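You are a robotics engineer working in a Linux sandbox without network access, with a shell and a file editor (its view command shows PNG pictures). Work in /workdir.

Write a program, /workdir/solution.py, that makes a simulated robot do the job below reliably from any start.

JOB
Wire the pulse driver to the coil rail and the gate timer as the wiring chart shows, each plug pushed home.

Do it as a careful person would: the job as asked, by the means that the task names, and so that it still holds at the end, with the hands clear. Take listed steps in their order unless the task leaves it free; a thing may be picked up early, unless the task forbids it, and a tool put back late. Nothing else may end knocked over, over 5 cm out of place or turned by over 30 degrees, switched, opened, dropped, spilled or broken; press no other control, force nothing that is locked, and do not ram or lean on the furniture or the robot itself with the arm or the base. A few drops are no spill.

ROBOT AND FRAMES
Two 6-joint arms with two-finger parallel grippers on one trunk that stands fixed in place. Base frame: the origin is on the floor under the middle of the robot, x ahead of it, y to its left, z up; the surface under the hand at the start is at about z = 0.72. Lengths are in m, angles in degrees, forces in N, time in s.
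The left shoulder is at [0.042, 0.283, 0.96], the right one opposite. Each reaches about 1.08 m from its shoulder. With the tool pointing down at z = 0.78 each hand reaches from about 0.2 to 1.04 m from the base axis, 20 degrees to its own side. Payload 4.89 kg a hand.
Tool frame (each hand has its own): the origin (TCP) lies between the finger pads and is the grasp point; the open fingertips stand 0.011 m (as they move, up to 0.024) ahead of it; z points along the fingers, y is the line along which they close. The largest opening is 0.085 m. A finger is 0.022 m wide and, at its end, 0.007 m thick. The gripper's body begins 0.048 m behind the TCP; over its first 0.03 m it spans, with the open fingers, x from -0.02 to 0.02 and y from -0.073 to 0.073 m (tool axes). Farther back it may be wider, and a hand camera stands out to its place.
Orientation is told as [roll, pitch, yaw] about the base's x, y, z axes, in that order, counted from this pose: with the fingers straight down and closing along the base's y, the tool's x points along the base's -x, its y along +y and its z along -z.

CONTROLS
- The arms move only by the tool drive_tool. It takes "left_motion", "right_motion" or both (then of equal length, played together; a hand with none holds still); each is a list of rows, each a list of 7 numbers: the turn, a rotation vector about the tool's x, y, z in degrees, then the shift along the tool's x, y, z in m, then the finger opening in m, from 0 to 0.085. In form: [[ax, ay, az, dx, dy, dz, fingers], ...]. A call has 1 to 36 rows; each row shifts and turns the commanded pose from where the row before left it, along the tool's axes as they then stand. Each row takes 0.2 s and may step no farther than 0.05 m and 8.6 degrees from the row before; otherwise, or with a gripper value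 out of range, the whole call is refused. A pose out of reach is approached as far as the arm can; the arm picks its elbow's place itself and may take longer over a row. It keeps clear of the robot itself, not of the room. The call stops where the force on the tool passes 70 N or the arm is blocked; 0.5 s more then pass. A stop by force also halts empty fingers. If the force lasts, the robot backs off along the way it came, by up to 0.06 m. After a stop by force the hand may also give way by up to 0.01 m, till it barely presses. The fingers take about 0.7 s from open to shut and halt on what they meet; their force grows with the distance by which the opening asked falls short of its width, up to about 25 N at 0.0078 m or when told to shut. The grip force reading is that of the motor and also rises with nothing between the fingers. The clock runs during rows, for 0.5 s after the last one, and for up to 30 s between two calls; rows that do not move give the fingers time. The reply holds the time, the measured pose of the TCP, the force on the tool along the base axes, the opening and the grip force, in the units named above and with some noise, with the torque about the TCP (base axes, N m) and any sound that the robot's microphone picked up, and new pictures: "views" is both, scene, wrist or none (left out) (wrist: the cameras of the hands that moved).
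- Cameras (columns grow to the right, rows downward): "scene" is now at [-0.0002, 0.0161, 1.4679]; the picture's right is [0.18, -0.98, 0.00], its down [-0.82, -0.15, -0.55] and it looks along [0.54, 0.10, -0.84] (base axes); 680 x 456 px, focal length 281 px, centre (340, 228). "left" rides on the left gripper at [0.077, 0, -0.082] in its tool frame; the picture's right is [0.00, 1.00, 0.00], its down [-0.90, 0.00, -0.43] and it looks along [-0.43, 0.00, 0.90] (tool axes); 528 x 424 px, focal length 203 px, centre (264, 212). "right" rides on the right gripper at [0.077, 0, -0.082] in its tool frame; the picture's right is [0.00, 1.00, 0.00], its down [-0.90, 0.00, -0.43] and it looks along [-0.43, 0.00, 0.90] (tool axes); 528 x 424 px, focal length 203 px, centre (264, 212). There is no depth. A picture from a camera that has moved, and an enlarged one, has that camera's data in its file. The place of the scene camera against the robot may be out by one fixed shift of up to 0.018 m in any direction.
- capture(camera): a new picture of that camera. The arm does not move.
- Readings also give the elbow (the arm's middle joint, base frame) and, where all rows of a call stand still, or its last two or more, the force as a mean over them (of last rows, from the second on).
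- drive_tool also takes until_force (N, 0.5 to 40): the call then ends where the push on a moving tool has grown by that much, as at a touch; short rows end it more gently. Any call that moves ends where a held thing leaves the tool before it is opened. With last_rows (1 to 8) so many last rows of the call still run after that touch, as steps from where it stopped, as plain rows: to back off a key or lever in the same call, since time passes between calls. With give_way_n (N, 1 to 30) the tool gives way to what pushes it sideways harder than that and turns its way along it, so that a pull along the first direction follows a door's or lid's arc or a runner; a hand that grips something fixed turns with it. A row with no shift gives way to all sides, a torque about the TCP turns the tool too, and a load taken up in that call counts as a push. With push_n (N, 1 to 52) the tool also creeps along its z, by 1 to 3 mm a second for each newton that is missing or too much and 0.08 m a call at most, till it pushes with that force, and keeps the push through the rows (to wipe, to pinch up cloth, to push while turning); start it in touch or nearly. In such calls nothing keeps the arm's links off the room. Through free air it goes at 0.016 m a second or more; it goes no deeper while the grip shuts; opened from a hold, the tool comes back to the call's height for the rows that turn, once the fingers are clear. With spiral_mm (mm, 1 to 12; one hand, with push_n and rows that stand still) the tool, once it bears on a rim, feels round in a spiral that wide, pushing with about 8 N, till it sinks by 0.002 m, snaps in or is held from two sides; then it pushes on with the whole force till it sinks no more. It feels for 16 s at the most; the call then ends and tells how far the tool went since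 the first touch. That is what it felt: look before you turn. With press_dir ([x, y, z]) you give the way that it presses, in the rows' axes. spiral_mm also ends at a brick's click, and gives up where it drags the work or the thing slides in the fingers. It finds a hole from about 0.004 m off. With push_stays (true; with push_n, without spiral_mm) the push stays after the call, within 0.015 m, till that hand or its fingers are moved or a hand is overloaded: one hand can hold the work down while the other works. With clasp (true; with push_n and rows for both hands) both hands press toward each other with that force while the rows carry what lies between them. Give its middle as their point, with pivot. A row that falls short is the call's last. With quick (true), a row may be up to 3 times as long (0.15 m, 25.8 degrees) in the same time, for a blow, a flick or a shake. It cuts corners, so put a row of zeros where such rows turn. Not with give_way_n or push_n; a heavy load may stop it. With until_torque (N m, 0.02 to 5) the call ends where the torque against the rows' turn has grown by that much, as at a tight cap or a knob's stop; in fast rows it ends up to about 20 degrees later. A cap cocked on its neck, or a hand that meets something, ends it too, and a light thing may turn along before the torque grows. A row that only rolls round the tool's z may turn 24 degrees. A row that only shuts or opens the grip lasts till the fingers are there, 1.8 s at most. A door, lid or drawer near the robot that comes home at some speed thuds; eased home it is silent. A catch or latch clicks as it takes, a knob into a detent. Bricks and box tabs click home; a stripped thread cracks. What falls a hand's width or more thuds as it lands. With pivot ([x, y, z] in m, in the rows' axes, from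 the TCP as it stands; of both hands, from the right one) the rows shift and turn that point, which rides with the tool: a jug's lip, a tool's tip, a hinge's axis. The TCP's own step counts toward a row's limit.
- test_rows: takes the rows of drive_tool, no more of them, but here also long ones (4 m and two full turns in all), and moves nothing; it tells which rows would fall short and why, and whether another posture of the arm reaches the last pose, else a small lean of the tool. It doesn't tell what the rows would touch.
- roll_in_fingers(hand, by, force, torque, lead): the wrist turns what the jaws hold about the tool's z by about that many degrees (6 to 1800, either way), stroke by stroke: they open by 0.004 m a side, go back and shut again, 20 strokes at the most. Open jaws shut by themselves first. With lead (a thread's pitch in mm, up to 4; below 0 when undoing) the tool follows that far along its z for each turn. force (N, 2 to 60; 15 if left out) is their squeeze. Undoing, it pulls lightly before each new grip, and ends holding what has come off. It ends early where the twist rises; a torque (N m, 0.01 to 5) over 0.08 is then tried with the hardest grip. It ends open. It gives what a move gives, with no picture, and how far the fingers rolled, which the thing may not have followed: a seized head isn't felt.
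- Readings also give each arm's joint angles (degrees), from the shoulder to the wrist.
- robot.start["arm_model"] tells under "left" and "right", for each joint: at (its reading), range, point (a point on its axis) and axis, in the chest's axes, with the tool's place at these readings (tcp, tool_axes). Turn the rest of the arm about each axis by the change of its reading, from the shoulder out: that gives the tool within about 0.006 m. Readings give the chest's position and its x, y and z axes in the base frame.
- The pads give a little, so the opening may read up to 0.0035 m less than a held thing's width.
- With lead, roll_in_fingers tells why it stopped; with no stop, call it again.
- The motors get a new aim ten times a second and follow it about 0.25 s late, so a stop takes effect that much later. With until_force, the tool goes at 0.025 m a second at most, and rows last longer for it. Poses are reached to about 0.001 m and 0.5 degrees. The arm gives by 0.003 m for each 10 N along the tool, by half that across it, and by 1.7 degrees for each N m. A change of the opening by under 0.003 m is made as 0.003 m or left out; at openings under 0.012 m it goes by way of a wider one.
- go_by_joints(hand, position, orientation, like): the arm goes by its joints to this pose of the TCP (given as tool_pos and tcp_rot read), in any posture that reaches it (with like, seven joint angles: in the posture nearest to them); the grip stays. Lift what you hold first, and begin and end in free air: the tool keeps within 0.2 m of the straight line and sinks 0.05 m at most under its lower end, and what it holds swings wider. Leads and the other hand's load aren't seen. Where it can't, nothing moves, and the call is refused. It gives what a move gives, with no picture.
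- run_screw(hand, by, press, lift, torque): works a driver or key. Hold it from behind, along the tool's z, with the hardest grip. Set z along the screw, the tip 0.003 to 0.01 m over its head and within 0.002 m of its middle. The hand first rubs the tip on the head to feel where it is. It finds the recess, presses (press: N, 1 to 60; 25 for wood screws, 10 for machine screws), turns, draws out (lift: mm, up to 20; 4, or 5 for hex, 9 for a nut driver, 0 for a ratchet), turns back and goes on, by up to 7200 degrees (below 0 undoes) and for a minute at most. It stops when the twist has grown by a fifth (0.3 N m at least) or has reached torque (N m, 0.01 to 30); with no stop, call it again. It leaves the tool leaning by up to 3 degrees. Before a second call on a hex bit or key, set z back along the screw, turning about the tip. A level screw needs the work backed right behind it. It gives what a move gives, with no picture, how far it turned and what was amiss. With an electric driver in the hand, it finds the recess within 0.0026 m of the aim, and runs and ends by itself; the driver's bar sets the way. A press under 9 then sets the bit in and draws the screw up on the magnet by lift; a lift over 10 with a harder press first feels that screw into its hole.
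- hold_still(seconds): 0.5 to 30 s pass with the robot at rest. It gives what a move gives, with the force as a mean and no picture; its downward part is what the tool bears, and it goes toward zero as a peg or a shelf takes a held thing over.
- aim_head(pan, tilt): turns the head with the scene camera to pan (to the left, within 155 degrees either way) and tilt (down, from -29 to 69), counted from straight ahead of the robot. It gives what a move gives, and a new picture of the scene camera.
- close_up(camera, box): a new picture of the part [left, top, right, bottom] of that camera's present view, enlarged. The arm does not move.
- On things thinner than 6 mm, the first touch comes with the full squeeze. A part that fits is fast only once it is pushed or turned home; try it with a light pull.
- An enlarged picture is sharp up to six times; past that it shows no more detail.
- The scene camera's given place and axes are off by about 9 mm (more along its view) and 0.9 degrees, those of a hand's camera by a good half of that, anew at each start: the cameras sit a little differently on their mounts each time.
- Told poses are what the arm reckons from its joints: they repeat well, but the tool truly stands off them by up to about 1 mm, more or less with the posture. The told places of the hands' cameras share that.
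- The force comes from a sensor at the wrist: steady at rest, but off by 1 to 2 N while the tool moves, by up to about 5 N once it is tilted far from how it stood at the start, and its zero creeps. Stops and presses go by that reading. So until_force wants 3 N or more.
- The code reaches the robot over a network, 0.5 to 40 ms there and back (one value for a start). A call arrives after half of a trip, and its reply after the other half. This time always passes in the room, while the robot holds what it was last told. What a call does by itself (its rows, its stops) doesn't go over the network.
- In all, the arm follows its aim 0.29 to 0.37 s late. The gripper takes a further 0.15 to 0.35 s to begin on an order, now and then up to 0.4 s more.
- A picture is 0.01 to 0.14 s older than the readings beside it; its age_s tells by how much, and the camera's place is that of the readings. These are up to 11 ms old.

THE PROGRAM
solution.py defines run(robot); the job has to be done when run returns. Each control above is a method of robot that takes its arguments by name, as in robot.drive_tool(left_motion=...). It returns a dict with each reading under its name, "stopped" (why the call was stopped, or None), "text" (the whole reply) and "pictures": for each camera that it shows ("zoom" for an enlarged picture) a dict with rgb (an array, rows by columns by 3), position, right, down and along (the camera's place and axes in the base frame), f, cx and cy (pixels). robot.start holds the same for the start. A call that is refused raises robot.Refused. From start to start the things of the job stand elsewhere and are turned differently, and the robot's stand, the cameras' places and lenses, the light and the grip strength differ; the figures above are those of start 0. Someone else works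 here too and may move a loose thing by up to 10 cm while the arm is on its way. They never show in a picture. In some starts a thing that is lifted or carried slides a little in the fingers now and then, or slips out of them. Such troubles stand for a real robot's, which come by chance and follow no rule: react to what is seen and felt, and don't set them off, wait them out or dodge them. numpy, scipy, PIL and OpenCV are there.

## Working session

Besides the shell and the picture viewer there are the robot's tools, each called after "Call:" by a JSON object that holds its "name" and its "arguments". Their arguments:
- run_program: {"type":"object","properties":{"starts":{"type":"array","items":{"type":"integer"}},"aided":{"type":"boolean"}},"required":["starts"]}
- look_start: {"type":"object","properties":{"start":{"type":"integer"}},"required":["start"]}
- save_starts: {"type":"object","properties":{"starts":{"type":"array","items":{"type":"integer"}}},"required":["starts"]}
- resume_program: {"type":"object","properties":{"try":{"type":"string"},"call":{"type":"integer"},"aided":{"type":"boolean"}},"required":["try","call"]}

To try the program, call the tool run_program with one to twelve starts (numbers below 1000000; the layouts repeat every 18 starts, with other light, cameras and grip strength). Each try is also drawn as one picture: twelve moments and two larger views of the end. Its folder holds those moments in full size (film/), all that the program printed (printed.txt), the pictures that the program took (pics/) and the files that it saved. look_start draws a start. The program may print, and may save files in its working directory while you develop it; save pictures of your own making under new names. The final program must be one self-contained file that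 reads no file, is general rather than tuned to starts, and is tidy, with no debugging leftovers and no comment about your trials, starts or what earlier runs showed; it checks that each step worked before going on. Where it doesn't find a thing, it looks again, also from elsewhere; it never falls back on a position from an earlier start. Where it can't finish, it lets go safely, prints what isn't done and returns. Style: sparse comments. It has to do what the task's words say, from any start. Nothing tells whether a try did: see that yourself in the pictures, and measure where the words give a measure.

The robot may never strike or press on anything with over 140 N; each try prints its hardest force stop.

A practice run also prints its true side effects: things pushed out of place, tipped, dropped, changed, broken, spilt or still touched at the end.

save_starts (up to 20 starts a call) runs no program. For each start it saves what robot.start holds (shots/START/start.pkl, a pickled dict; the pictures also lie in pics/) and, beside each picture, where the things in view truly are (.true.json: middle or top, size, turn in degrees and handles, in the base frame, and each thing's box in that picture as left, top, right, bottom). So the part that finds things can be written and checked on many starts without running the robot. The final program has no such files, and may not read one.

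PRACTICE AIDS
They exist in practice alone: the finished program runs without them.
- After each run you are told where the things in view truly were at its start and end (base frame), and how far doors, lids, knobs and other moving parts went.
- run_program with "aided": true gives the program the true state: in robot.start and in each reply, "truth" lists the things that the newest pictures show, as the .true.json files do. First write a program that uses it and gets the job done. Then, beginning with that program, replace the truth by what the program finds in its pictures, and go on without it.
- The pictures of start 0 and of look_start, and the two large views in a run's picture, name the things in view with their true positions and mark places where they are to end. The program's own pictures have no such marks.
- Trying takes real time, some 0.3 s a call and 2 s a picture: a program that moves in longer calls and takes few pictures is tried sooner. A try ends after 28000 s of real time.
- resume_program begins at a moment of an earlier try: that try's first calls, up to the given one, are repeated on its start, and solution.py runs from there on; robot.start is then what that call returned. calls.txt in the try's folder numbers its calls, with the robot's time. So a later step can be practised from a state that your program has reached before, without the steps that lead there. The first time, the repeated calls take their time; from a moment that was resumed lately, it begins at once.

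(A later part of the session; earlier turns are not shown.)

```bash
cd /workdir; cat src/d_leads.py
```

```text
def colour_shares(ratio, spread):
    """How much of each lead colour a cell shows, from its ratio to the background."""
    hue, _, value = hue_and_chroma(ratio)
    chroma = value - ratio.min(-1)
    share = np.clip(2.5 * chroma / np.maximum(ndimage.maximum_filter(chroma, spread), 0.45) - 0.75, 0, 1)
    gaps = np.stack([hue_gap(hue, h) for h in HUES.values()])
    shares = {c: share * (gaps.argmin(0) == k) * (gaps[k] < 25) for k, c in enumerate(HUES)}
    shares['black'] = np.clip((0.72 - value) / 0.2, 0, 1) * np.clip((0.24 - chroma) / 0.1, 0, 1)
    return {c: s.astype(np.float32) for c, s in shares.items()}


def terminal_dots(dark, step):
    """The cells of the chart's row of twelve dots, from left to right, or None."""
    spots = blur(cv2.morphologyEx(dark, cv2.MORPH_OPEN, disc(0.007, step)), 0.002 / step)
    peaks = np.argwhere((spots == ndimage.maximum_filter(spots, int(0.018 / step))) & (spots > 0.25))
    peaks = np.array(sorted(sorted(peaks, key=lambda p: -spots[tuple(p)])[:60], key=lambda p: p[1]))
    best, dots = 0, None
    for a, b in itertools.combinations(peaks, 2):
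        if 0.2 < (b[1] - a[1]) * step < 0.6 and abs(b[0] - a[0]) < 0.25 * (b[1] - a[1]):
            off = peaks[:, 0] - np.interp(peaks[:, 1], [a[1], b[1]], [a[0], b[0]], -1e3, -1e3)
            row = peaks[np.abs(off) * step < 0.003]
            gaps = np.diff(row[:, 1])
            if len(row) == 12 and gaps.max() < 1.6 * gaps.min() and spots[tuple(row.T)].sum() > best:
                best, dots = spots[tuple(row.T)].sum(), row[:, ::-1]
    return dots


def read_chart(view, place, yaw):
    """The colour of the wire at each of the twelve sockets, or None."""
    sheet = Sheet(place, -beside(yaw), -unit(UP + 0.35 * heading(yaw)), 0.66, 0.3, 0.001)
    rgb, seen = sheet.draw(view)
    rgb = blur(rgb, 0.8)
    paper = blur(cv2.morphologyEx(rgb, cv2.MORPH_CLOSE, np.ones((25, 25))), 3)
    ratio = (rgb + 2) / (paper + 2)
    dots = terminal_dots((1 - ratio.max(-1)) * seen, sheet.step)
    if dots is None:
        return None
    gap = np.median(np.diff(dots[:, 0]))
    stub = np.stack(np.meshgrid(np.linspace(-0.25, 0.25, 17), np.linspace(0.6, 0.75, 4)), -1) * gap
    colours = []
    for dot in dots:
        across = sample(ratio, dot + stub + 0.5).mean(0)
        wire = across[across.min(-1).argmin()]
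        hue = hue_and_chroma(wire)[0]
        coloured = np.ptp(wire) > 0.3 * (1 - wire.min())
        colours.append(min(HUES, key=lambda c: hue_gap(hue, HUES[c])) if coloured else 'black')
    return colours if all(colours.count(c) == 2 for c in COLOURS) else None


def patch(along, across):
    """Points in a plug's own axes (given in mm), on both sides of its axis."""
    return np.array([(a, s * b) for a in along for b in across for s in (1, -1)]) / 1000


def disc(size, step):
    return cv2.getStructuringElement(cv2.MORPH_ELLIPSE, (int(size / step) | 1,) * 2)


def floor_cells(rgb, seen, step):
    """The wide warm-coloured areas that reach the border of what is seen."""
    hue, chroma, _ = hue_and_chroma(blur(rgb, 0.001 / step))
    warm = ((chroma > 0.13) & (hue_gap(hue, 30) < 40) & seen).astype(np.uint8)
    labels, count = ndimage.label(cv2.morphologyEx(warm, cv2.MORPH_OPEN, disc(0.014, step)))
    border = ~ndimage.binary_erosion(seen, iterations=3)
    floor = np.zeros(seen.shape, np.uint8)
    for k in range(1, count + 1):
        if (border & (labels == k)).sum() * step / 3 > 0.05:
            floor[labels == k] = 1
    return cv2.dilate(floor, disc(0.008, step)) > 0


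PLUG_SHOWS = [(0.35, patch(np.linspace(-12.5, 12.5, 11), (1.5, 4.5))),
              (0.15, patch((10.5, 12.5), (1.5, 3.5))),
              (0.30, patch((-17, -20, -23), (1,))),
              (0.20, patch((-27, -31), (0.3,)))]
PLUG_FRONT = [(0.25, patch((15.5, 17.5), (3, 5))), (0.35, patch((17, 21, 25, 30), (0.5, 1.5)))]
PLUG_SIDES = [(0.45, patch(np.linspace(-12, 12, 9), (7.5, 9))), (0.20, patch((-18, -22, -26), (6.5,)))]


class Plug:
    """A plug on the table; score is 0 where it is hidden and only its cord's course tells its place."""

    def __init__(self, colour, place, yaw, score=0.0, course=None):
        self.colour, self.place, self.yaw, self.score, self.course = colour, place, yaw, score, course

    @classmethod
    def ending(cls, colour, course):
        """The plug at the end of a course."""
        way = unit(course[-1] - course[-4])
        return cls(colour, course[-1] + PLUG_TAIL * way, yaw_of(way), 0.0, course[::-1])

    def points(self, local):
        return self.place + local[..., :1] * heading(self.yaw) + local[..., 1:] * beside(self.yaw)


class Ground:
    """Pictures from one place, laid on the table and split into the leads' colours."""

    def __init__(self, views, sheet, free):
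        self.eye, self.sheet = views[0].at, sheet
        step = sheet.step
        self.seen = np.zeros(sheet.shape, bool)
        self.shares = {c: np.zeros(sheet.shape, np.float32) for c in COLOURS}
        for view in views:
            rgb, seen = sheet.draw(view)
            seen &= free
            if seen.sum() < 100:
                continue
            rgb = balanced(rgb, np.median(rgb[seen], axis=0)).astype(np.float32)
            seen &= ~floor_cells(rgb, seen, step)
            bright = np.where(seen, rgb.mean(-1), np.median(rgb.mean(-1)[seen]))
            small = cv2.resize(bright.clip(0, 255), None, fx=step / 0.002, fy=step / 0.002, interpolation=cv2.INTER_AREA)
            table = cv2.resize(cv2.medianBlur(small.astype(np.uint8), 35), sheet.shape[::-1]).astype(np.float32)
            ratio = (blur(rgb, 0.0005 / step) + 2) / (table[..., None] + 2)
            for colour, share in colour_shares(ratio, int(0.007 / step) | 1).items():
                self.shares[colour] = np.maximum(self.shares[colour], share * seen)
            self.seen |= seen
        self.any = np.clip(sum(self.shares.values()), 0, 1)
        # What is dark right beside a coloured lead may be its shadow.
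        coloured = np.clip(sum(self.shares[c] for c in HUES), 0, 1)
        bodies = cv2.morphologyEx(coloured, cv2.MORPH_OPEN, disc(0.008, step))
        shade = np.maximum(cv2.dilate(coloured, disc(0.011, step)), cv2.dilate(bodies, disc(0.024, step)))
        self.sure = dict(self.shares, black=self.shares['black'] * (1 - 0.6 * shade))

    def at(self, image, points, outside=0.0):
        return sample(image - np.float32(outside), self.sheet.cell(points) + 0.5, cv2.BORDER_CONSTANT) + outside

    def widened(self, place, yaw):
        """How much wider a round thing looks from the side."""
        ray = self.eye - place
        return np.hypot(1, ray @ beside(yaw) / ray[2])

    def match(self, shows, own, place):
        """The best place, heading and score of a plug near the given place."""
        yaw = 0.0
        for shift, turn, turns in ((0.003, 15, 12), (0.001, 4, 4), (0.0003, 1, 3)):
            steps = shift * np.arange(-4, 5)
            places = place + np.array([(x, y, 0) for x in steps for y in steps])
            yaws = yaw + np.radians(turn) * np.arange(-turns, turns + 1)
            sides = []
            for image, pattern in ((shows, PLUG_SHOWS), (own, PLUG_FRONT), (own, PLUG_SIDES)):
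                local = np.concatenate([points for _, points in pattern])
                weights = np.concatenate([np.full(len(points), w / len(points)) for w, points in pattern])
                spots = np.stack([Plug(None, 0, y).points(local * [1, self.widened(place, y)]) for y in yaws])
                values = self.at(image, places[:, None, None] + spots) * weights
                sides.append(np.stack([values[..., ::2].sum(-1), values[..., 1::2].sum(-1)]))
            # A shadow or the lead's other plug may lie along one side.
            spill = 1.7 * sides[2].min(0) + 0.3 * sides[2].max(0)
            scores = sides[0].sum(0) - sides[1].sum(0) - spill
            i, j = np.unravel_index(scores.argmax(), scores.shape)
            place, yaw = places[i], yaws[j]
        return place, wrap(yaw), scores.max()

    def plugs(self, colour):
        """The plugs of a colour that lie on the table, the surest first."""
        own, step = self.sure[colour], self.sheet.step
        filled = cv2.morphologyEx(own, cv2.MORPH_CLOSE, disc(0.006, step))
        shows = blur(np.maximum(filled, 0.55 * self.any), 0.0006 / step)
        spills = blur(np.where(self.seen, own, np.float32(0.4)), 0.0006 / step)
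        body = blur(filled, 0.004 / step)
        peaks = np.argwhere((body == ndimage.maximum_filter(body, int(0.012 / step))) & (body > 0.45))
        tried, found = [], []
        for row, col in sorted(peaks, key=lambda p: -body[tuple(p)]):
            place = self.sheet.point(col, row)
            if len(tried) < 14 and all(np.linalg.norm(place - other) > 0.008 for other in tried):
                tried.append(place)
                found.append(Plug(colour, *self.match(shows, spills, place)))
        kept = []
        for plug in sorted(found, key=lambda p: -p.score):
            if plug.score > 0.6 and all(np.linalg.norm(plug.place - other.place) > 0.035
                                        or abs((plug.place - other.place) @ beside(other.yaw)) > 0.009
                                        for other in kept):
                kept.append(plug)
        return kept

    def trace(self, plug, length=CORD):
        """The course of the cord from a plug's tail."""
        step = self.sheet.step
        shows = np.where(self.seen, np.maximum(self.sure[plug.colour], 0.5 * self.any), np.float32(0.3))
        shows = blur(np.minimum(shows, 0.3 + blur(shows, 0.0015 / step)), 0.0007 / step)
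        turns = np.radians(np.arange(-36, 37, 6))
        points = plug.points(np.array([[[-PLUG_TAIL, 0.0]]]))
        yaws, scores = np.array([plug.yaw + np.pi]), np.zeros(1)
        for _ in range(int(length / LINK)):
            new = yaws[:, None] + turns
            ends = points[:, -1:] + LINK * np.stack([np.cos(new), np.sin(new), 0 * new], -1)
            total = (scores[:, None] + self.at(shows, ends, 0.3) - 1.2 * turns ** 2).ravel()
            order = np.argsort(-total)
            states = np.column_stack([ends.reshape(-1, 3)[:, :2] // 0.002, new.ravel() // 0.2]) @ [1e6, 1e3, 1]
            keep = order[np.sort(np.unique(states[order], return_index=True)[1])[:80]]
            points = np.concatenate([points[keep // len(turns)], ends.reshape(-1, 1, 3)[keep]], 1)
            yaws, scores = new.ravel()[keep], total[keep]
        return points[0]

    def shown(self, colour, course):
        """How much of a course shows the colour."""
        return self.at(self.sure[colour], course).mean()

    def crossings(self, plug, colour):
        """About how often a cord of this colour crosses on top of a plug's cord."""
        course = ndimage.zoom(plug.course, (4, 1), order=1)
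        across = np.cross(UP, unit(np.gradient(course, axis=0)))
        own = self.at(self.shares[plug.colour], course + np.array([-0.0015, 0, 0.0015])[:, None, None] * across).max(0)
        return ((own < 0.4) & (self.at(self.shares[colour], course) > 0.5)).sum() / 2

    def legs(self, colour):
        """The two courses that run from a lead's outermost bend to its ends, or None."""
        labels, count = ndimage.label(blur(self.sure[colour], 0.001 / self.sheet.step) > 0.55)
        sizes = np.bincount(labels.ravel())[1:] * self.sheet.step ** 2
        found = []
        for k in np.argsort(-sizes)[:5]:
            if sizes[k] > 6e-5:
                cells = np.argwhere(labels == k + 1)
                row, col = cells[cells[:, 0] > cells[:, 0].max() - 0.004 / self.sheet.step].mean(0)
                ways = (self.sheet.right, -self.sheet.right)
                starts = [Plug(colour, self.sheet.point(col, row) + PLUG_TAIL * way, yaw_of(way)) for way in ways]
                found.append([self.trace(start, CORD / 2) for start in starts])
        return max(found, key=lambda legs: self.shown(colour, np.concatenate(legs)), default=None)

    def refit(self, colour, course):
        """A course that was seen from elsewhere, shifted sideways onto the cord."""
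        across = np.cross(UP, unit(np.gradient(course, axis=0)))
        shifts = np.linspace(-0.012, 0.012, 49)
        shows = self.at(self.sure[colour], course[:, None] + shifts[:, None] * across[:, None])
        shows = ndimage.gaussian_filter(shows, (1.5, 3), mode='nearest') - 15 * np.abs(shifts)
        return course + shifts[shows.argmax(1), None] * across

    def foreign(self, plug, course):
        """A map of all that is not this plug or the given part of its cord."""
        mine = np.zeros(self.sheet.shape, np.uint8)
        wide = self.widened(plug.place, plug.yaw)
        margin = 0.007 if plug.colour == 'black' else 0.003
        for points, radius in ((plug.points(np.array([[0.011, 0.0], [-0.018, 0.0]])), margin + 0.006 * wide),
                               (course, 0.005 * wide)):
            cells = np.round(self.sheet.cell(points)).astype(np.int32)
            cv2.polylines(mine, [cells], False, 1, int(2 * radius / self.sheet.step))
        others = sum(share * (1 - mine if c == plug.colour else 1) for c, share in self.sure.items())
        return np.clip(2 * others - 1, 0, 1).astype(np.float32)

    def area(self, image, place, yaw, along, across):
        """How much of the map (mm2) lies within so many mm along and across from a place."""
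        local = patch(np.arange(-along, along + 0.5), np.arange(0.5, across))
        return self.at(image, Plug(None, place, yaw).points(local)).sum()

    def standing_out(self, colour, socket, yaw):
        """How far a plug's shoulder lies beyond its place at home in this socket, or None without a plug."""
        outs = np.arange(0.008, 0.056, 0.0005)
        local = patch(-1000 * outs, (3.5, 4.5))
        wide = self.at(self.shares[colour], Plug(None, socket, yaw).points(local)).reshape(len(outs), -1).mean(1)
        fit = np.cumsum(wide - 0.5)
        gap = outs[fit.argmax()] - 2 * PLUG_HALF
        return gap if fit.max() > 8 and gap < 0.016 else None
```

```bash
cd /workdir; cat src/e_bench.py
```

```text
def log(*words):  # dbg
    with open('log.txt', 'a') as f:  # dbg
        print(*[np.round(w, 4) if isinstance(w, (np.ndarray, float)) else w for w in words], file=f)  # dbg


class Bench:
    """The boxes and the chart, and the hands' moves and looks in front of them."""

    def __init__(self, robot):
        self.robot = robot
        self.arms = Arms(robot)
        self.boxes = self.chart = self.hand = None
        self.seated = set()
        self.held = dict.fromkeys(HANDS)

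    def note(self, *words):  # dbg
        r, h = self.arms.reading, self.hand or 'left'  # dbg
        heard = [t for t in r['text'].split('\n') if 'heard' in t]  # dbg
        log('%6.1f' % r['time_s'], *words, '|', h[0], r[h + '_tool_pos'], r[h + '_tcp_rot'], r[h + '_force'], r[h + '_width'], r[h + '_finger_force'], r.get('stopped'), *heard)  # dbg

    @property
    def yaw(self):
        return self.boxes[1, 3]

    @property
    def sockets(self):
        return socket_places(self.boxes)

    @property
    def other(self):
        return HANDS[self.hand == 'left']

    def spot(self, out, left, z):
        """A place given by its distance in front of the driver and to the left of its middle."""
        return level(self.boxes[1, :3] - out * heading(self.yaw) + left * beside(self.yaw), z)

    def out(self, points):
        return (self.boxes[1, :3] - points) @ heading(self.yaw)

    def left(self, points):
        return (points - self.boxes[1, :3]) @ beside(self.yaw)

    def pair(self, colour):
        """The left and the right socket of a lead."""
        return [k for k in range(12) if self.chart[k] == colour]

    # Finding the boxes and reading the chart

    def first_looks(self):
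        for camera in ('right', 'left', 'scene'):
            yield View(self.robot.start['pictures'][camera])
        for x, y in ((0.55, -0.15), (0.7, -0.15), (0.55, -0.35), (0.55, 0.1)):
            self.use('right')
            self.arms.move({'right': [(np.array([x, y, 1.15]), attitude(0), OPEN)]}, settle=1)
            yield self.arms.look('right')

    def measure_sockets(self, boxes):
        """Both hands look at the sockets from several sides; tells whether the sightings agree."""
        arms, sightings = self.arms, []
        groups = {'left': (0, 1), 'right': (2, 3)}
        looks = np.zeros(4, int)
        self.hand = None
        for turn, pitch, distance in SOCKET_VIEWS:
            places, yaw = socket_places(boxes).reshape(2, 6, 3), boxes[1, 3]
            poses = [gazing(part.mean(0) + 0.01 * UP, distance, yaw + np.radians(turn), np.radians(pitch))
                     for part in places]
            arms.move({h: [(*pose, OPEN)] for h, pose in zip(HANDS, poses)}, settle=1)
            for hand, part in zip(HANDS, places):
                margin = (0.02 if looks[list(groups[hand])].all() else 0.055) * beside(yaw)
                view = arms.look(hand, np.concatenate([part + margin, part - margin]))
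                sights = {}
                for group in groups[hand]:
                    found = sight_group(view, boxes, group, 0.007 if looks[group] else 0.035)
                    if len(found) >= 2:
                        looks[group] += 1
                        sights.update(found)
                if sights:
                    sightings.append((hand, view, sights))
            if not sightings:
                continue
            boxes, arms.mount, misfit = adjust(boxes, sightings)
            self.note('sockets', looks, misfit)  # dbg
            if looks.min() >= 3 and misfit < 3:
                break
        self.boxes = boxes
        return looks.min() >= 2 and misfit < 3

    def survey(self):
        for view in self.first_looks():
            boxes = rough_boxes(view)
            if boxes is not None and self.measure_sockets(boxes):
                log('boxes', self.boxes.ravel(), self.arms.mount)  # dbg
                return
        raise Trouble('the sockets were not found')

    def read_chart(self):
        for left, back, pitch in ((0, 0.36, -38), (0.06, 0.4, -34), (-0.06, 0.4, -34), (0, 0.46, -28)):
            self.use('left')
            target = self.spot(-0.18, left, SOCKET_Z + 0.18)
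            self.go(*gazing(target, back, self.yaw, np.radians(pitch)), OPEN, strict=False)
            view = self.arms.look('left', target + np.outer([-0.27, 0.27], beside(self.yaw)))
            self.chart = read_chart(view, self.spot(-0.2, left, SOCKET_Z + 0.165), self.yaw)
            self.note('chart', self.chart)  # dbg
            if self.chart:
                return
        raise Trouble('the wiring chart could not be read')

    # Moving one hand while the other waits

    def use(self, hand):
        """Makes a hand the working one; the other goes aside unless it holds something."""
        if hand != self.hand:
            self.hand = hand
            if not self.held[self.other]:
                self.park(self.other)

    def park(self, hand):
        at, axes = self.arms.aim[hand]
        rest = np.array([0.4, 0.6 * SIDE[hand], 1.05]) if self.boxes is None else self.spot(0.18, 0.55 * SIDE[hand], 1.05)
        self.arms.move({hand: [(level(at, max(at[2], HOVER)), axes, None), (rest, attitude(0), None)]})

    def stretch(self, hand, *places):
        return max(np.linalg.norm(p[:2] - ARM_BASE[hand]) for p in places)

    def hand_for(self, *places):
        if self.hand and self.stretch(self.hand, *places) < EASY_REACH:
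            return self.hand
        return min(HANDS, key=lambda hand: self.stretch(hand, *places))

    def go(self, at, axes, grip=None, by=(), strict=True, **options):
        path = [(p, a, grip) for p, a in (*by, (at, axes))]
        return (self.arms.travel if strict else self.arms.move)({self.hand: path}, **options)

    def rise(self, height):
        """The waypoint straight above the hand, if it is lower than that."""
        at, axes = self.arms.aim[self.hand]
        return [(level(at, height), axes)] if at[2] < height - 0.005 else []

    def facing(self, along):
        """The hand's heading for gripping something that runs this way."""
        turn = wrap(along - self.yaw)
        return self.yaw + (turn if abs(turn) < WIDEST_TURN else wrap(turn + np.pi))

    def has_room(self, place, yaw, gap):
        """Whether the gripper clears the boxes and the plugs in them when it is down there."""
        turn = yaw - self.yaw
        if self.out(place) < 0.004 + 0.02 * abs(np.cos(turn)) + 0.057 * abs(np.sin(turn)):
            return False
        tails = self.sockets[sorted(self.seated), None] - np.outer([0.02, 0.03, 0.04], heading(self.yaw)) - place
        return not np.any((np.abs(tails @ heading(yaw)) < 0.017) & (np.abs(tails @ beside(yaw)) < gap / 2 + 0.02))

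    # Looking at the leads

    def ground(self, views, sheet):
        points = sheet.points()
        rays = (points - views[0].at) @ self.arms.pose(self.hand)[1]
        clear_of_fingers = rays[..., 0] > -0.6 * rays[..., 2]
        return Ground(views, sheet, clear_of_fingers & (self.out(points) > 0.004))

    def overview(self, left=0.0):
        self.go(self.spot(0.11, left, TABLE + 0.29), attitude(self.yaw), GAP, by=self.rise(HOVER), settle=1)
        views = [self.arms.look(self.hand, [self.spot(out, side, PLUG_Z) for out in (-0.02, 0.3) for side in half])
                 for half in ((0.35, -0.025), (0.025, -0.35))]
        return self.ground(views, Sheet(self.spot(0.155, 0, PLUG_Z), -beside(self.yaw), -heading(self.yaw), 0.74, 0.31, 0.001))

    def look_down(self, place, along):
        """Looks from straight above a place at what lies behind and around it."""
        yaw = self.yaw + np.clip(wrap(self.facing(along) - self.yaw), -1.2, 1.2)
        at = level(place + CAMERA_AT[0] * heading(yaw), HOVER)
        at[:2] -= unit(at[:2] - ARM_BASE[self.hand]) * max(self.stretch(self.hand, at) - FULL_REACH - 0.02, 0)
        self.go(at, attitude(yaw), GAP, by=self.rise(HOVER), settle=1)
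        sheet = Sheet(level(place, PLUG_Z) - 0.02 * heading(along), -beside(yaw), -heading(yaw), 0.2, 0.2, 0.0006)
        return self.ground([self.arms.look(self.hand, sheet.points()[::20, ::20])], sheet)

    def seen_in(self, ground, socket):
        """How a plug in a socket appears on the table's plane."""
        ray = self.sockets[socket] - PLUG_HALF * heading(self.yaw) - ground.eye
        return Plug(self.chart[socket], ground.eye + ray * (PLUG_Z - ground.eye[2]) / ray[2], self.yaw)

    def loose(self, ground, colour):
        """The plugs of a colour on the table, without those that are in their sockets."""
        inside = [self.seen_in(ground, k).points(np.array([[0, 0], [-0.016, 0]])) for k in self.pair(colour) if k in self.seated]
        return [plug for plug in ground.plugs(colour)
                if all(np.linalg.norm(plug.place - p, axis=-1).min() > 0.012 for p in inside)]

    def ends(self, ground, colour):
        """The loose ends of a lead, each with the course of its cord."""
        seated = [k for k in self.pair(colour) if k in self.seated]
        plugs = self.loose(ground, colour)
        for plug in plugs:
            plug.course = ground.trace(plug)
            plug.score -= max(0.7 - ground.shown(colour, plug.course[:14]), 0)
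        plugs = sorted((p for p in plugs if p.score > 0.55), key=lambda p: -p.score)
        if seated:
            hidden = Plug.ending(colour, ground.trace(self.seen_in(ground, seated[0])))
            return [next((p for p in plugs if p.score > 0.85 or np.linalg.norm(p.place - hidden.place) < 0.04), hidden)]
        if plugs:
            hidden = Plug.ending(colour, plugs[0].course)
            twins = (p for p in plugs[1:] if p.score > 0.85 or np.linalg.norm(p.place - hidden.place) < 0.03)
            return [plugs[0], next(twins, hidden)]
        legs = ground.legs(colour)
        if legs is None:
            return []
        course = np.concatenate([legs[0][:0:-1], legs[1]])
        return [Plug.ending(colour, course), Plug.ending(colour, course[::-1])]

    def inspect(self, plug, within):
        """Looks closely where a plug should be; gives it as it lies now or None, and what lies around."""
        for _ in range(2):
            ground = self.look_down(plug.place, plug.yaw)
            near = [p for p in self.loose(ground, plug.colour) if np.linalg.norm(p.place - plug.place) < within]
            if not near:
                return None, ground
            found = max(near, key=lambda p: p.score - 3 * np.linalg.norm(p.place - plug.place))
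            if np.linalg.norm(found.place - plug.place) < 0.02:
                break
            plug, within = found, 0.02
        found.course = ground.trace(found, 0.06)
        return found, ground

    def held_colour(self):
        at, axes = self.arms.pose(self.hand)
        local = np.array([[(x, y, 0.016) for x in np.linspace(-0.002, 0.014, 17)] for y in np.linspace(-0.3, 0.3, 7)])
        points = at + local * [1, max(self.arms.width(self.hand), 0.003), 1] @ axes.T
        view = self.arms.look(self.hand, points, 4)
        lines = np.median(sample(blur(view.rgb, 2), view.project(points)), axis=1)
        hue, chroma, value = hue_and_chroma(balanced(lines, np.median(view.rgb, axis=(0, 1))))
        k = np.argmax(chroma * value)
        log('    colour', np.round(lines[k]), float(hue[k]), float(chroma[k]))  # dbg
        return min(HUES, key=lambda c: hue_gap(hue[k], HUES[c])) if chroma[k] > 0.25 and chroma[k] * value[k] > 8 else 'black'

    def plug_gaps(self):
        """How far the plug in each socket stands out beyond its place at home; None for an empty socket."""
        gaps = []
        for group in range(4):
            sockets = range(3 * group, 3 * group + 3)
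            middle = self.sockets[sockets[1]] - 0.025 * heading(self.yaw)
            self.use(self.hand_for(middle))
            self.go(level(middle + CAMERA_AT[0] * heading(self.yaw), HOVER + 0.04), attitude(self.yaw), GAP,
                    by=self.rise(HOVER), settle=1)
            sheet = Sheet(middle - 0.015 * heading(self.yaw), -beside(self.yaw), -heading(self.yaw), 0.14, 0.08, 0.0004)
            ground = self.ground([self.arms.look(self.hand, sheet.points()[::20, ::20])], sheet)
            gaps += [ground.standing_out(self.chart[k], self.sockets[k], self.boxes[SOCKET_BOX[k], 3]) for k in sockets]
        self.note('gaps', [g if g is None else round(float(g) * 1000, 1) for g in gaps])  # dbg
        return gaps
```

```bash
cd /workdir; cat src/f_job.py
```

```text
class Grip:
    """Where the fingers take a lead: its heading there, and how far behind the plug's middle that is."""

    def __init__(self, plug, place, along, behind, gap, crowded):
        self.plug, self.place, self.along, self.behind, self.gap = plug, place, along, behind, gap
        self.crowded = crowded
        self.on_cord = behind > 0.02
        self.socket = self.ahead = self.below = None


class Job(Bench):
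    def __init__(self, robot):
        super().__init__(robot)
        self.setbacks = dict.fromkeys(COLOURS, 0)
        self.scene = None
        self.caught = True

    # Choosing what to do next

    def cover(self, colour, plug):
        """How far a lead, once it is plugged in, lies over a loose plug: 0 to 1."""
        sides = self.left(self.sockets[self.pair(colour)])
        share = np.linspace(-1, 1, 81)
        outs = 0.19 - 0.17 * share ** 2
        inward = np.clip((outs - 0.045) / 0.145, 0, 1) ** 1.8
        lefts = sides.mean() + np.sign(share) * (1 - inward) * np.ptp(sides) / 2
        distance = np.hypot(outs - self.out(plug.place), lefts - self.left(plug.place)).min()
        return np.clip((0.026 - distance) / 0.014, 0, 1)

    def hindrance(self, plugs, colour):
        """How much a lead of this colour lies in the way of these plugs and on top of their cord."""
        shows = self.scene.sure[colour] * (self.scene.sure[colour] > 0.6)
        beside_plugs = sum(self.scene.area(shows, p.place, p.yaw, 14, 18) for p in plugs)
        return min(beside_plugs / 150, 1.5) + 2 * min(self.scene.crossings(plugs[0], colour), 2)

    def next_lead(self, ends):
        """The first of the leads in that order which buries the fewest plugs."""
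        done = [c for c in COLOURS if self.seated.issuperset(self.pair(c))]
        cover = {(a, b): np.array([self.cover(a, p) for p in ends[b]]) for a in COLOURS for b in ends}
        hinder = {(a, b): self.hindrance(ends[a], b) for a in ends for b in ends if a != b}

        def burden(order):
            total = 0
            for k, colour in enumerate(order):
                covers = np.max([0 * cover[colour, colour]] + [cover[c, colour] for c in (*done, *order[:k])], axis=0)
                total += covers.sum() + 3 * covers.prod() + sum(hinder[colour, c] for c in order[k + 1:])
                total += k * (0.5 * (len(ends[colour]) == 1) - 0.3 * max(self.setbacks[colour] - 1, 0))
            return total

        order = min(itertools.permutations(ends), key=burden)
        self.note('order', *order, float(burden(order)))  # dbg
        return order[0]

    def plan(self, plug, far):
        """The hand and socket for an end, whether the other hand takes the far end, and what that costs."""
        pair, ground = self.pair(plug.colour), self.scene
        cost = ground.area(ground.foreign(plug, plug.course[:5]), plug.place, plug.yaw, 12, 18) / 8 + 100 * (1 - plug.score)
        if far is None:
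            socket = next(k for k in pair if k not in self.seated)
            return cost, self.hand_for(plug.place, self.sockets[socket]), socket, False
        side = int(self.left(plug.place) < self.left(far.place))
        hand, socket = HANDS[side], pair[side]
        if max(self.stretch(hand, plug.place), self.stretch(HANDS[1 - side], far.place)) < FULL_REACH:
            return cost + 150 * max(SIDE[hand] * self.left(far.place) - 0.1, 0), hand, socket, True
        return cost + 20 - 100 * self.spread(socket, far), self.hand_for(plug.place, self.sockets[socket]), socket, False

    def spread(self, socket, far):
        """How wide a lead is drawn open between a socket and its far end."""
        side = 1 if socket == self.pair(far.colour)[0] else -1
        return side * (self.left(self.sockets[socket]) - self.left(far.place))

    def body_grip(self, plug, ground):
        """The best grip on the plug's body, or None if there is no room for the fingers."""
        if abs(wrap(plug.yaw - self.yaw)) > WIDEST_TURN:
            return None
        foreign = ground.foreign(plug, plug.course[:5])
        bodies = cv2.morphologyEx(foreign, cv2.MORPH_OPEN, disc(0.008, ground.sheet.step))
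        grips = []
        # A grip behind the plug's middle keeps the gripper clear of the boxes when the plug is home.
        for behind, off, gap in itertools.product((5, 8, 11), (0, 2, -2, 4, -4), (26, 20)):
            place = plug.points(np.array([-behind, off]) / 1000)
            if (gap - 12) / 2 - abs(off) >= 2 and self.has_room(place, plug.yaw, gap / 1000):
                cords, plugs = (ground.area(image, place, plug.yaw, 12, gap / 2 + 8) for image in (foreign, bodies))
                on_top = ground.area(foreign, plug.points(np.array([-behind / 1000, 0])), plug.yaw, 12, 6)
                if plugs < 20 and on_top < 8:
                    cost = cords + 3 * plugs + 3 * behind + 3 * abs(off) - gap
                    grips.append((cost, Grip(plug, place, plug.yaw, behind / 1000, gap / 1000, cords > 15)))
        log('    grip', *[(round(float(c)), g.behind, g.gap, g.crowded) for c, g in sorted(grips, key=lambda g: g[0])[:1]])  # dbg
        return min(grips, key=lambda g: g[0], default=(0, None))[1]

    def cord_grips(self, plug, ground, course):
        """Grips on the cord behind a plug, each with its cost."""
        foreign = np.maximum(ground.foreign(plug, course), ~ground.seen)
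        grips = []
        for k in range(2, min(len(course) - 2, 24)):
            along, behind = yaw_of(course[k - 2] - course[k + 2]), PLUG_TAIL + LINK * k
            hidden = (1 - ground.at(ground.sure[plug.colour], course[k - 2:k + 3])).sum()
            if hidden < 3 and self.has_room(course[k], self.facing(along), 0.017):
                near, far = (ground.area(foreign, course[k], along, 13, across) for across in (8, 17))
                grips.append((3 * near + far + 20 * hidden + 800 * behind, Grip(plug, course[k], along, behind, 0.017, far > 15)))
        return grips

    def cord_grip(self, plugs):
        """The best grip on the cord behind one of these plugs, seen closely."""
        grips = [grip for plug in plugs for grip in self.cord_grips(plug, self.scene, plug.course)]
        if grips:
            rough = min(grips, key=lambda g: g[0])[1]
            self.use(self.hand_for(rough.place))
            ground = self.look_down(rough.place, rough.along)
            grips = self.cord_grips(rough.plug, ground, ground.refit(rough.plug.colour, rough.plug.course))
        if not grips:
            raise Trouble(f'the {plugs[0].colour} lead cannot be reached')
        log('    cord grip', *[(round(float(c)), round(g.behind, 3)) for c, g in sorted(grips, key=lambda g: g[0])[:3]])  # dbg
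        return min(grips, key=lambda g: g[0])[1]

    def resting_place(self, socket):
        """A free place and heading where the plug for this socket lies easily, its lead drawn open."""
        ground, colour = self.scene, self.chart[socket]
        start = self.left(self.sockets[sum(self.pair(colour)) - socket])
        side = np.sign(self.left(self.sockets[socket]) - start)
        taken = np.clip(sum(s for c, s in ground.sure.items() if c != colour) + ~ground.seen, 0, 1)
        places = []
        for span, swing in itertools.product(np.arange(0.13, 0.26, 0.01), np.radians((0, 8, 16, 24, 32, 40))):
            place = self.spot(0.05 + 0.2 * np.sin(swing) + 0.2 * span, start + side * (span + 0.02) * np.cos(swing), PLUG_Z)
            yaw = self.yaw + side * min(3.7 * span + 1.3 * swing + 0.2, 1.6)
            cost = ground.area(taken, place, yaw, 28, 22) + 2 * ground.area(taken, place, yaw, 28, 8)
            places.append((cost + 1500 * abs(span - 0.2) + 100 * abs(swing - 0.25), place, yaw))
        return min(places, key=lambda p: p[0])[1:]

    # Taking a lead, carrying it and laying it down

    def touch_down(self, place, axes):
        self.go(tips_at(place, -0.006), axes, strict=False, step=0.004, until_force=4)
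        return self.arms.pose(self.hand)[0][2] - FINGER_REACH - TABLE

    def take(self, grip):
        arms, hand, plug = self.arms, self.hand, grip.plug
        axes, above = attitude(self.facing(grip.along)), tips_at(grip.place, 0.0185)
        by = [(tips_at(grip.place, 0.07), axes)]
        self.note('take', plug.colour, NAMES[grip.socket], grip.behind, grip.crowded, round(self.out(plug.place), 3), round(self.left(plug.place), 3), round(np.degrees(plug.yaw)), float(plug.score))  # dbg
        if grip.crowded:
            # Shut fingers pass between the cords and push them aside as they open.
            self.go(tips_at(grip.place, 0.045), axes, 0.0, by=by, settle=1)
            self.go(above, axes, step=0.005, until_force=6)
            self.go(above, axes, grip.gap, strict=False, settle=1)
        else:
            self.go(above, axes, grip.gap, by=by, settle=1)
        height = self.touch_down(grip.place, axes)
        self.note('down', height)  # dbg
        if height > 0.0075:
            raise Trouble(f'something is in the way of the {plug.colour} plug')
        at = tips_at(grip.place, height + 0.001)
        arms.move({hand: [(at, axes, None), (at, axes, 0.0)]})
        self.note('shut')  # dbg
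        least, most = (0.0012, 0.0095) if grip.on_cord else (0.0105, 0.014)
        if not least < arms.width(hand) < most or self.held_colour() != plug.colour:
            raise Trouble(f'the {plug.colour} plug was not gripped')
        at = arms.pose(hand)[0]
        grip.below = at[2] - PLUG_Z
        grip.ahead = PLUG_HALF + (plug.place - at) @ heading(plug.yaw)
        self.held[hand] = grip

    def carry(self, path):
        """Carries what is held; a hand with the lead's other end keeps alongside."""
        paths = {self.hand: [(at, axes, None) for at, axes in path]}
        if self.held[self.other]:
            paths[self.other] = [(self.spot(max(self.out(at), 0.08), self.left(at) + 0.21 * SIDE[self.other], max(at[2], CARRY)),
                                  attitude(self.yaw), None) for at, _ in path]
        self.haul(paths)

    def haul(self, paths, strict=True, step=0.025):
        """Moves hands that hold a lead; slowly and by feel if it may be caught on another."""
        options = dict(step=0.02, until_force=9) if self.caught else dict(step=step)
        try:
            (self.arms.travel if strict else self.arms.move)(paths, settle=1, **options)
        finally:
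            lost = [h for h in paths if self.arms.width(h) < (0.001 if self.held[h].on_cord else 0.009)]
            self.held.update(dict.fromkeys(lost))
            if self.other in lost:
                self.park(self.other)
        if self.hand in lost:
            raise Trouble('the lead slipped out of the fingers')

    def lift(self):
        for at, axes in self.rise(CARRY):
            self.haul({self.hand: [(at, axes, None)]})

    def take_far_end(self, far, socket):
        """Draws the lead open, and further if need be, till the other hand gets its far end."""
        first, second, side = self.hand, self.other, SIDE[self.hand]
        out, left = max(0.24 - self.out(far.place), 0), self.left(far.place)
        for span in (0.24, 0.3, 0.35):
            at = self.spot(0.24, left + side * max(span ** 2 - out ** 2, 0.19 ** 2) ** 0.5, CARRY)
            axes = attitude(self.yaw + side * 0.8)
            self.use(first)
            self.haul({first: [(p, a, None) for p, a in (*self.rise(CARRY), (at, axes), (at - 0.04 * UP, axes))]}, False, 0.012)
            if self.arms.reading['stopped']:
                return
            way = level(far.place - at, 0)
            far.place = far.place - unit(way) * max(np.linalg.norm(way) - 0.22, 0)
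            self.use(second)
            plug, ground = self.inspect(far, 0.11)
            grip = plug and self.body_grip(plug, ground)
            far = plug or far
            if grip:
                grip.socket = socket
                try:
                    self.take(grip)
                    return self.lift()
                except Trouble as trouble:
                    self.note('TROUBLE far', trouble)  # dbg
                    self.put_back()

    def lay_down(self):
        grip = self.held[self.hand]
        place, yaw = self.resting_place(grip.socket)
        at, axes = self.arms.aim[self.hand]
        turn = wrap(yaw_of(-axes[:, 0]) - self.yaw) + wrap(yaw - grip.along)
        new_axes = attitude(self.yaw + np.clip(turn, -WIDEST_TURN, WIDEST_TURN))
        place = place - grip.behind * heading(yaw)
        # A plug that hangs from its cord is dragged into line.
        first = place + 0.6 * grip.behind * heading(yaw)
        path = [(level(first, CARRY), new_axes), (tips_at(first, 0.03), new_axes), (tips_at(place, 0.018), new_axes)]
        if at[2] < CARRY - 0.01:
            back = at - grip.on_cord * 0.03 * heading(grip.along)
            back = back if self.out(back) >= min(self.out(at), 0.07) else at
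            path = [(back + 0.012 * UP, axes), (level(back, CARRY), axes)] + path
        self.carry(path)
        self.touch_down(place, new_axes)
        self.note('laid', round(self.out(place), 3), round(self.left(place), 3), round(np.degrees(yaw)))  # dbg
        self.let_go()

    def put_back(self):
        """Sets down what is held, clear of the boxes, about where the hand is."""
        if self.held[self.hand]:
            at, axes = self.arms.aim[self.hand]
            at = self.spot(np.clip(self.out(at), 0.08, 0.25), min(self.left(at), 0.3), at[2])
            self.go(at, axes, strict=False, step=0.005, until_force=9)
            self.touch_down(self.arms.aim[self.hand][0], axes)
        self.let_go()

    def let_go(self):
        if self.arms.grip[self.hand] == 0:
            self.go(*self.arms.aim[self.hand], 0.021, strict=False, loaded=True, settle=1)
        self.held[self.hand] = None

    # Pushing a plug home

    def press(self, home, yaw, force):
        """A straight push toward home; tells whether the plug has snapped in."""
        way, axes = heading(yaw), attitude(yaw)
        start = home + way * ((self.arms.aim[self.hand][0] - home) @ way)
        self.go(home + 0.02 * way, axes, by=[(start, axes)], strict=False, loaded=True, step=0.003, until_force=force)
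        self.note('press', force, (self.arms.pose(self.hand)[0] - home) * 1000)  # dbg
        return self.arms.snapped

    def feel_for_hole(self):
        arms, hand = self.arms, self.hand
        arms.drive(**{hand + '_motion': [[0.0] * 7] * 3}, push_n=14, spiral_mm=6, press_dir=[-1, 0, 0])
        arms.aim[hand] = arms.pose(hand)
        self.note('spiral')  # dbg
        return arms.snapped

    def reseat(self, socket, gap):
        """Grips a plug that stands so far out of its socket and presses it; tells whether it is home."""
        arms, hand, yaw = self.arms, self.hand, self.boxes[SOCKET_BOX[socket], 3]
        way, axes = heading(yaw), attitude(yaw)
        home = self.sockets[socket] - (PLUG_HALF + 0.006) * way + 0.018 * UP
        at = home - gap * way
        self.go(at, axes, 0.021, strict=False, step=0.005, until_force=6)
        arms.move({hand: [(at, axes, None), (at, axes, 0.0)]})
        self.note('regrip')  # dbg
        gripped = arms.width(hand) > 0.0105
        if gripped:
            self.press(home, yaw, 36)
        there = gripped and (arms.snapped or (home - arms.pose(hand)[0]) @ way < 0.004)
        self.let_go()
        return there

    def plug_in(self):
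        arms, hand, grip = self.arms, self.hand, self.held[self.hand]
        socket, yaw = grip.socket, self.boxes[SOCKET_BOX[grip.socket], 3]
        way, axes = heading(yaw), attitude(yaw)
        home = self.sockets[socket] - grip.ahead * way + grip.below * UP
        ready = home - 0.022 * way
        at = arms.aim[hand][0]
        path = [(level(ready - 0.03 * way, CARRY), axes), (level(ready - 0.005 * way, CARRY), axes), (ready, axes)]
        if self.held[self.other] and np.linalg.norm(at - ready) > 0.15:
            path[:1] = [(level(at, HOVER), axes), (level(ready - 0.05 * way, HOVER), axes)]
        self.lift()
        grip.along = yaw
        self.carry(path)
        self.go(ready, axes, strict=False, settle=1)
        self.note('ready', NAMES[socket], (arms.pose(hand)[0] - ready) * 1000, grip.ahead, grip.below)  # dbg
        self.robot.close_up(camera=hand, box=[198, 205, 330, 311])  # dbg

        def short():
            return (home - arms.pose(hand)[0]) @ way

        def here():
            return arms.pose(hand)[0] + short() * way

        arms.snapped = False
        if not self.press(home, yaw, 22) and short() < 0.007:
            self.press(here(), yaw, 36)
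        if not arms.snapped and short() > 0.004:
            self.robot.close_up(camera=hand, box=[198, 205, 330, 311])  # dbg
            if not self.feel_for_hole() and short() < 0.009:
                self.press(here(), yaw, 36)
        if not arms.snapped and short() > 0.004:
            self.robot.close_up(camera=hand, box=[198, 205, 330, 311])  # dbg
            self.go(here() - 0.03 * way, axes, strict=False, step=0.005)
            raise Trouble(f'the plug did not go into {NAMES[socket]}')
        self.let_go()
        if not arms.snapped and not self.reseat(socket, 0.002):
            raise Trouble(f'the plug is not home in {NAMES[socket]}')
        self.seated.add(socket)

    def check_sockets(self):
        """Compares the sockets with what is thought to be in them, and feels those that differ."""
        for socket, gap in enumerate(self.plug_gaps()):
            if (gap is None) == (socket in self.seated) or (gap or 0) > 0.005:
                gap, at = max(gap or 0, 0), self.sockets[socket] - 0.02 * heading(self.yaw)
                self.use(self.hand_for(at))
                self.go(level(at - gap * heading(self.yaw), CARRY), attitude(self.yaw), 0.021,
                        by=[*self.rise(HOVER), (level(at, HOVER), attitude(self.yaw))], settle=1)
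                self.arms.snapped = False
                (self.seated.add if self.reseat(socket, gap) else self.seated.discard)(socket)

    # The job

    def pick_up(self, ends):
        """Takes a lead by one plug or by both, or else pulls a plug into the open by its cord."""
        colour = ends[0].colour
        fars = ends[::-1] if len(ends) == 2 else [None]
        plans = sorted(((*self.plan(plug, far), plug, far) for plug, far in zip(ends, fars)), key=lambda p: p[0])
        for p in plans:  # dbg
            log('    plan', colour, round(float(p[0])), p[1], NAMES[p[2]], p[3], round(self.out(p[4].place), 3), round(self.left(p[4].place), 3), round(np.degrees(p[4].yaw)), round(float(p[4].score), 2))  # dbg
        for _, hand, socket, both, plug, far in plans[::1 if self.setbacks[colour] % 3 == 0 else -1]:
            if plug.score > 0 and self.setbacks[colour] % 3 < 2:
                self.use(hand)
                found, ground = self.inspect(plug, 0.018)
                grip = found and self.body_grip(found, ground)
                if grip:
                    grip.socket = socket
                    self.take(grip)
                    if both:
                        self.take_far_end(far, sum(self.pair(colour)) - socket)
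                    elif far and self.spread(socket, far) < 0.17:
                        # The far end would be drawn up against the boxes.
                        self.lay_down()
                    return
        self.caught = True
        grip = self.cord_grip(ends)
        grip.socket = next(socket for _, _, socket, _, plug, _ in plans if plug is grip.plug)
        self.take(grip)
        self.lay_down()

    def attempt(self, action, *arguments):
        try:
            action(*arguments)
        except Trouble as trouble:
            self.note('TROUBLE', trouble)  # dbg
            return False
        return True

    def holding(self):
        """The hands that hold something, the one for the outer socket first."""
        return sorted((h for h in HANDS if self.held[h]), key=lambda h: SOCKET_BOX[self.held[h].socket] == 1)

    def wire_lead(self, ends):
        """One go at a lead."""
        colour = ends[0].colour
        self.caught = (len(ends) == 1 or self.setbacks[colour] > 0 or min(plug.score for plug in ends) == 0
                       or any(self.scene.crossings(ends[0], other) for other in COLOURS if other != colour))
        log('    caught', self.caught)  # dbg
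        well = self.attempt(self.pick_up, ends)
        handled = bool(self.holding())
        for action in (self.plug_in, self.lay_down):
            for hand in self.holding():
                if self.held[hand] and (action == self.lay_down or not self.held[hand].on_cord):
                    self.use(hand)
                    well &= self.attempt(action)
        self.free_hands()
        if not well:
            self.setbacks[colour] += 1
            if handled or self.setbacks[colour] % 3 == 0:
                self.check_sockets()

    def free_hands(self):
        for hand in (self.hand, self.other):
            if self.arms.grip[hand] == 0:
                self.use(hand)
                self.put_back()

    def wire(self):
        lost = 0
        for _ in range(22):
            if len(self.seated) == 12:
                self.check_sockets()
                if len(self.seated) == 12:
                    return
            self.scene = self.overview((0, 0.1, -0.1)[(lost + max(self.setbacks.values()) // 3) % 3])
            ends = {c: self.ends(self.scene, c) for c in COLOURS if not self.seated.issuperset(self.pair(c))}
            ends = {c: plugs for c, plugs in ends.items() if plugs}
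            if not ends:
                lost += 1
                continue
            self.wire_lead(ends[self.next_lead(ends)])


def run(robot):
    job = Job(robot)
    try:
        job.survey()
        job.read_chart()
        job.wire()
    except (Trouble, robot.Refused) as trouble:
        print(trouble)
    if job.hand:
        job.free_hands()
        job.park(job.hand)
    missing = [name for k, name in enumerate(NAMES) if k not in job.seated]
    print('Not plugged in: ' + ', '.join(missing) if missing else 'All twelve plugs are home.')
```

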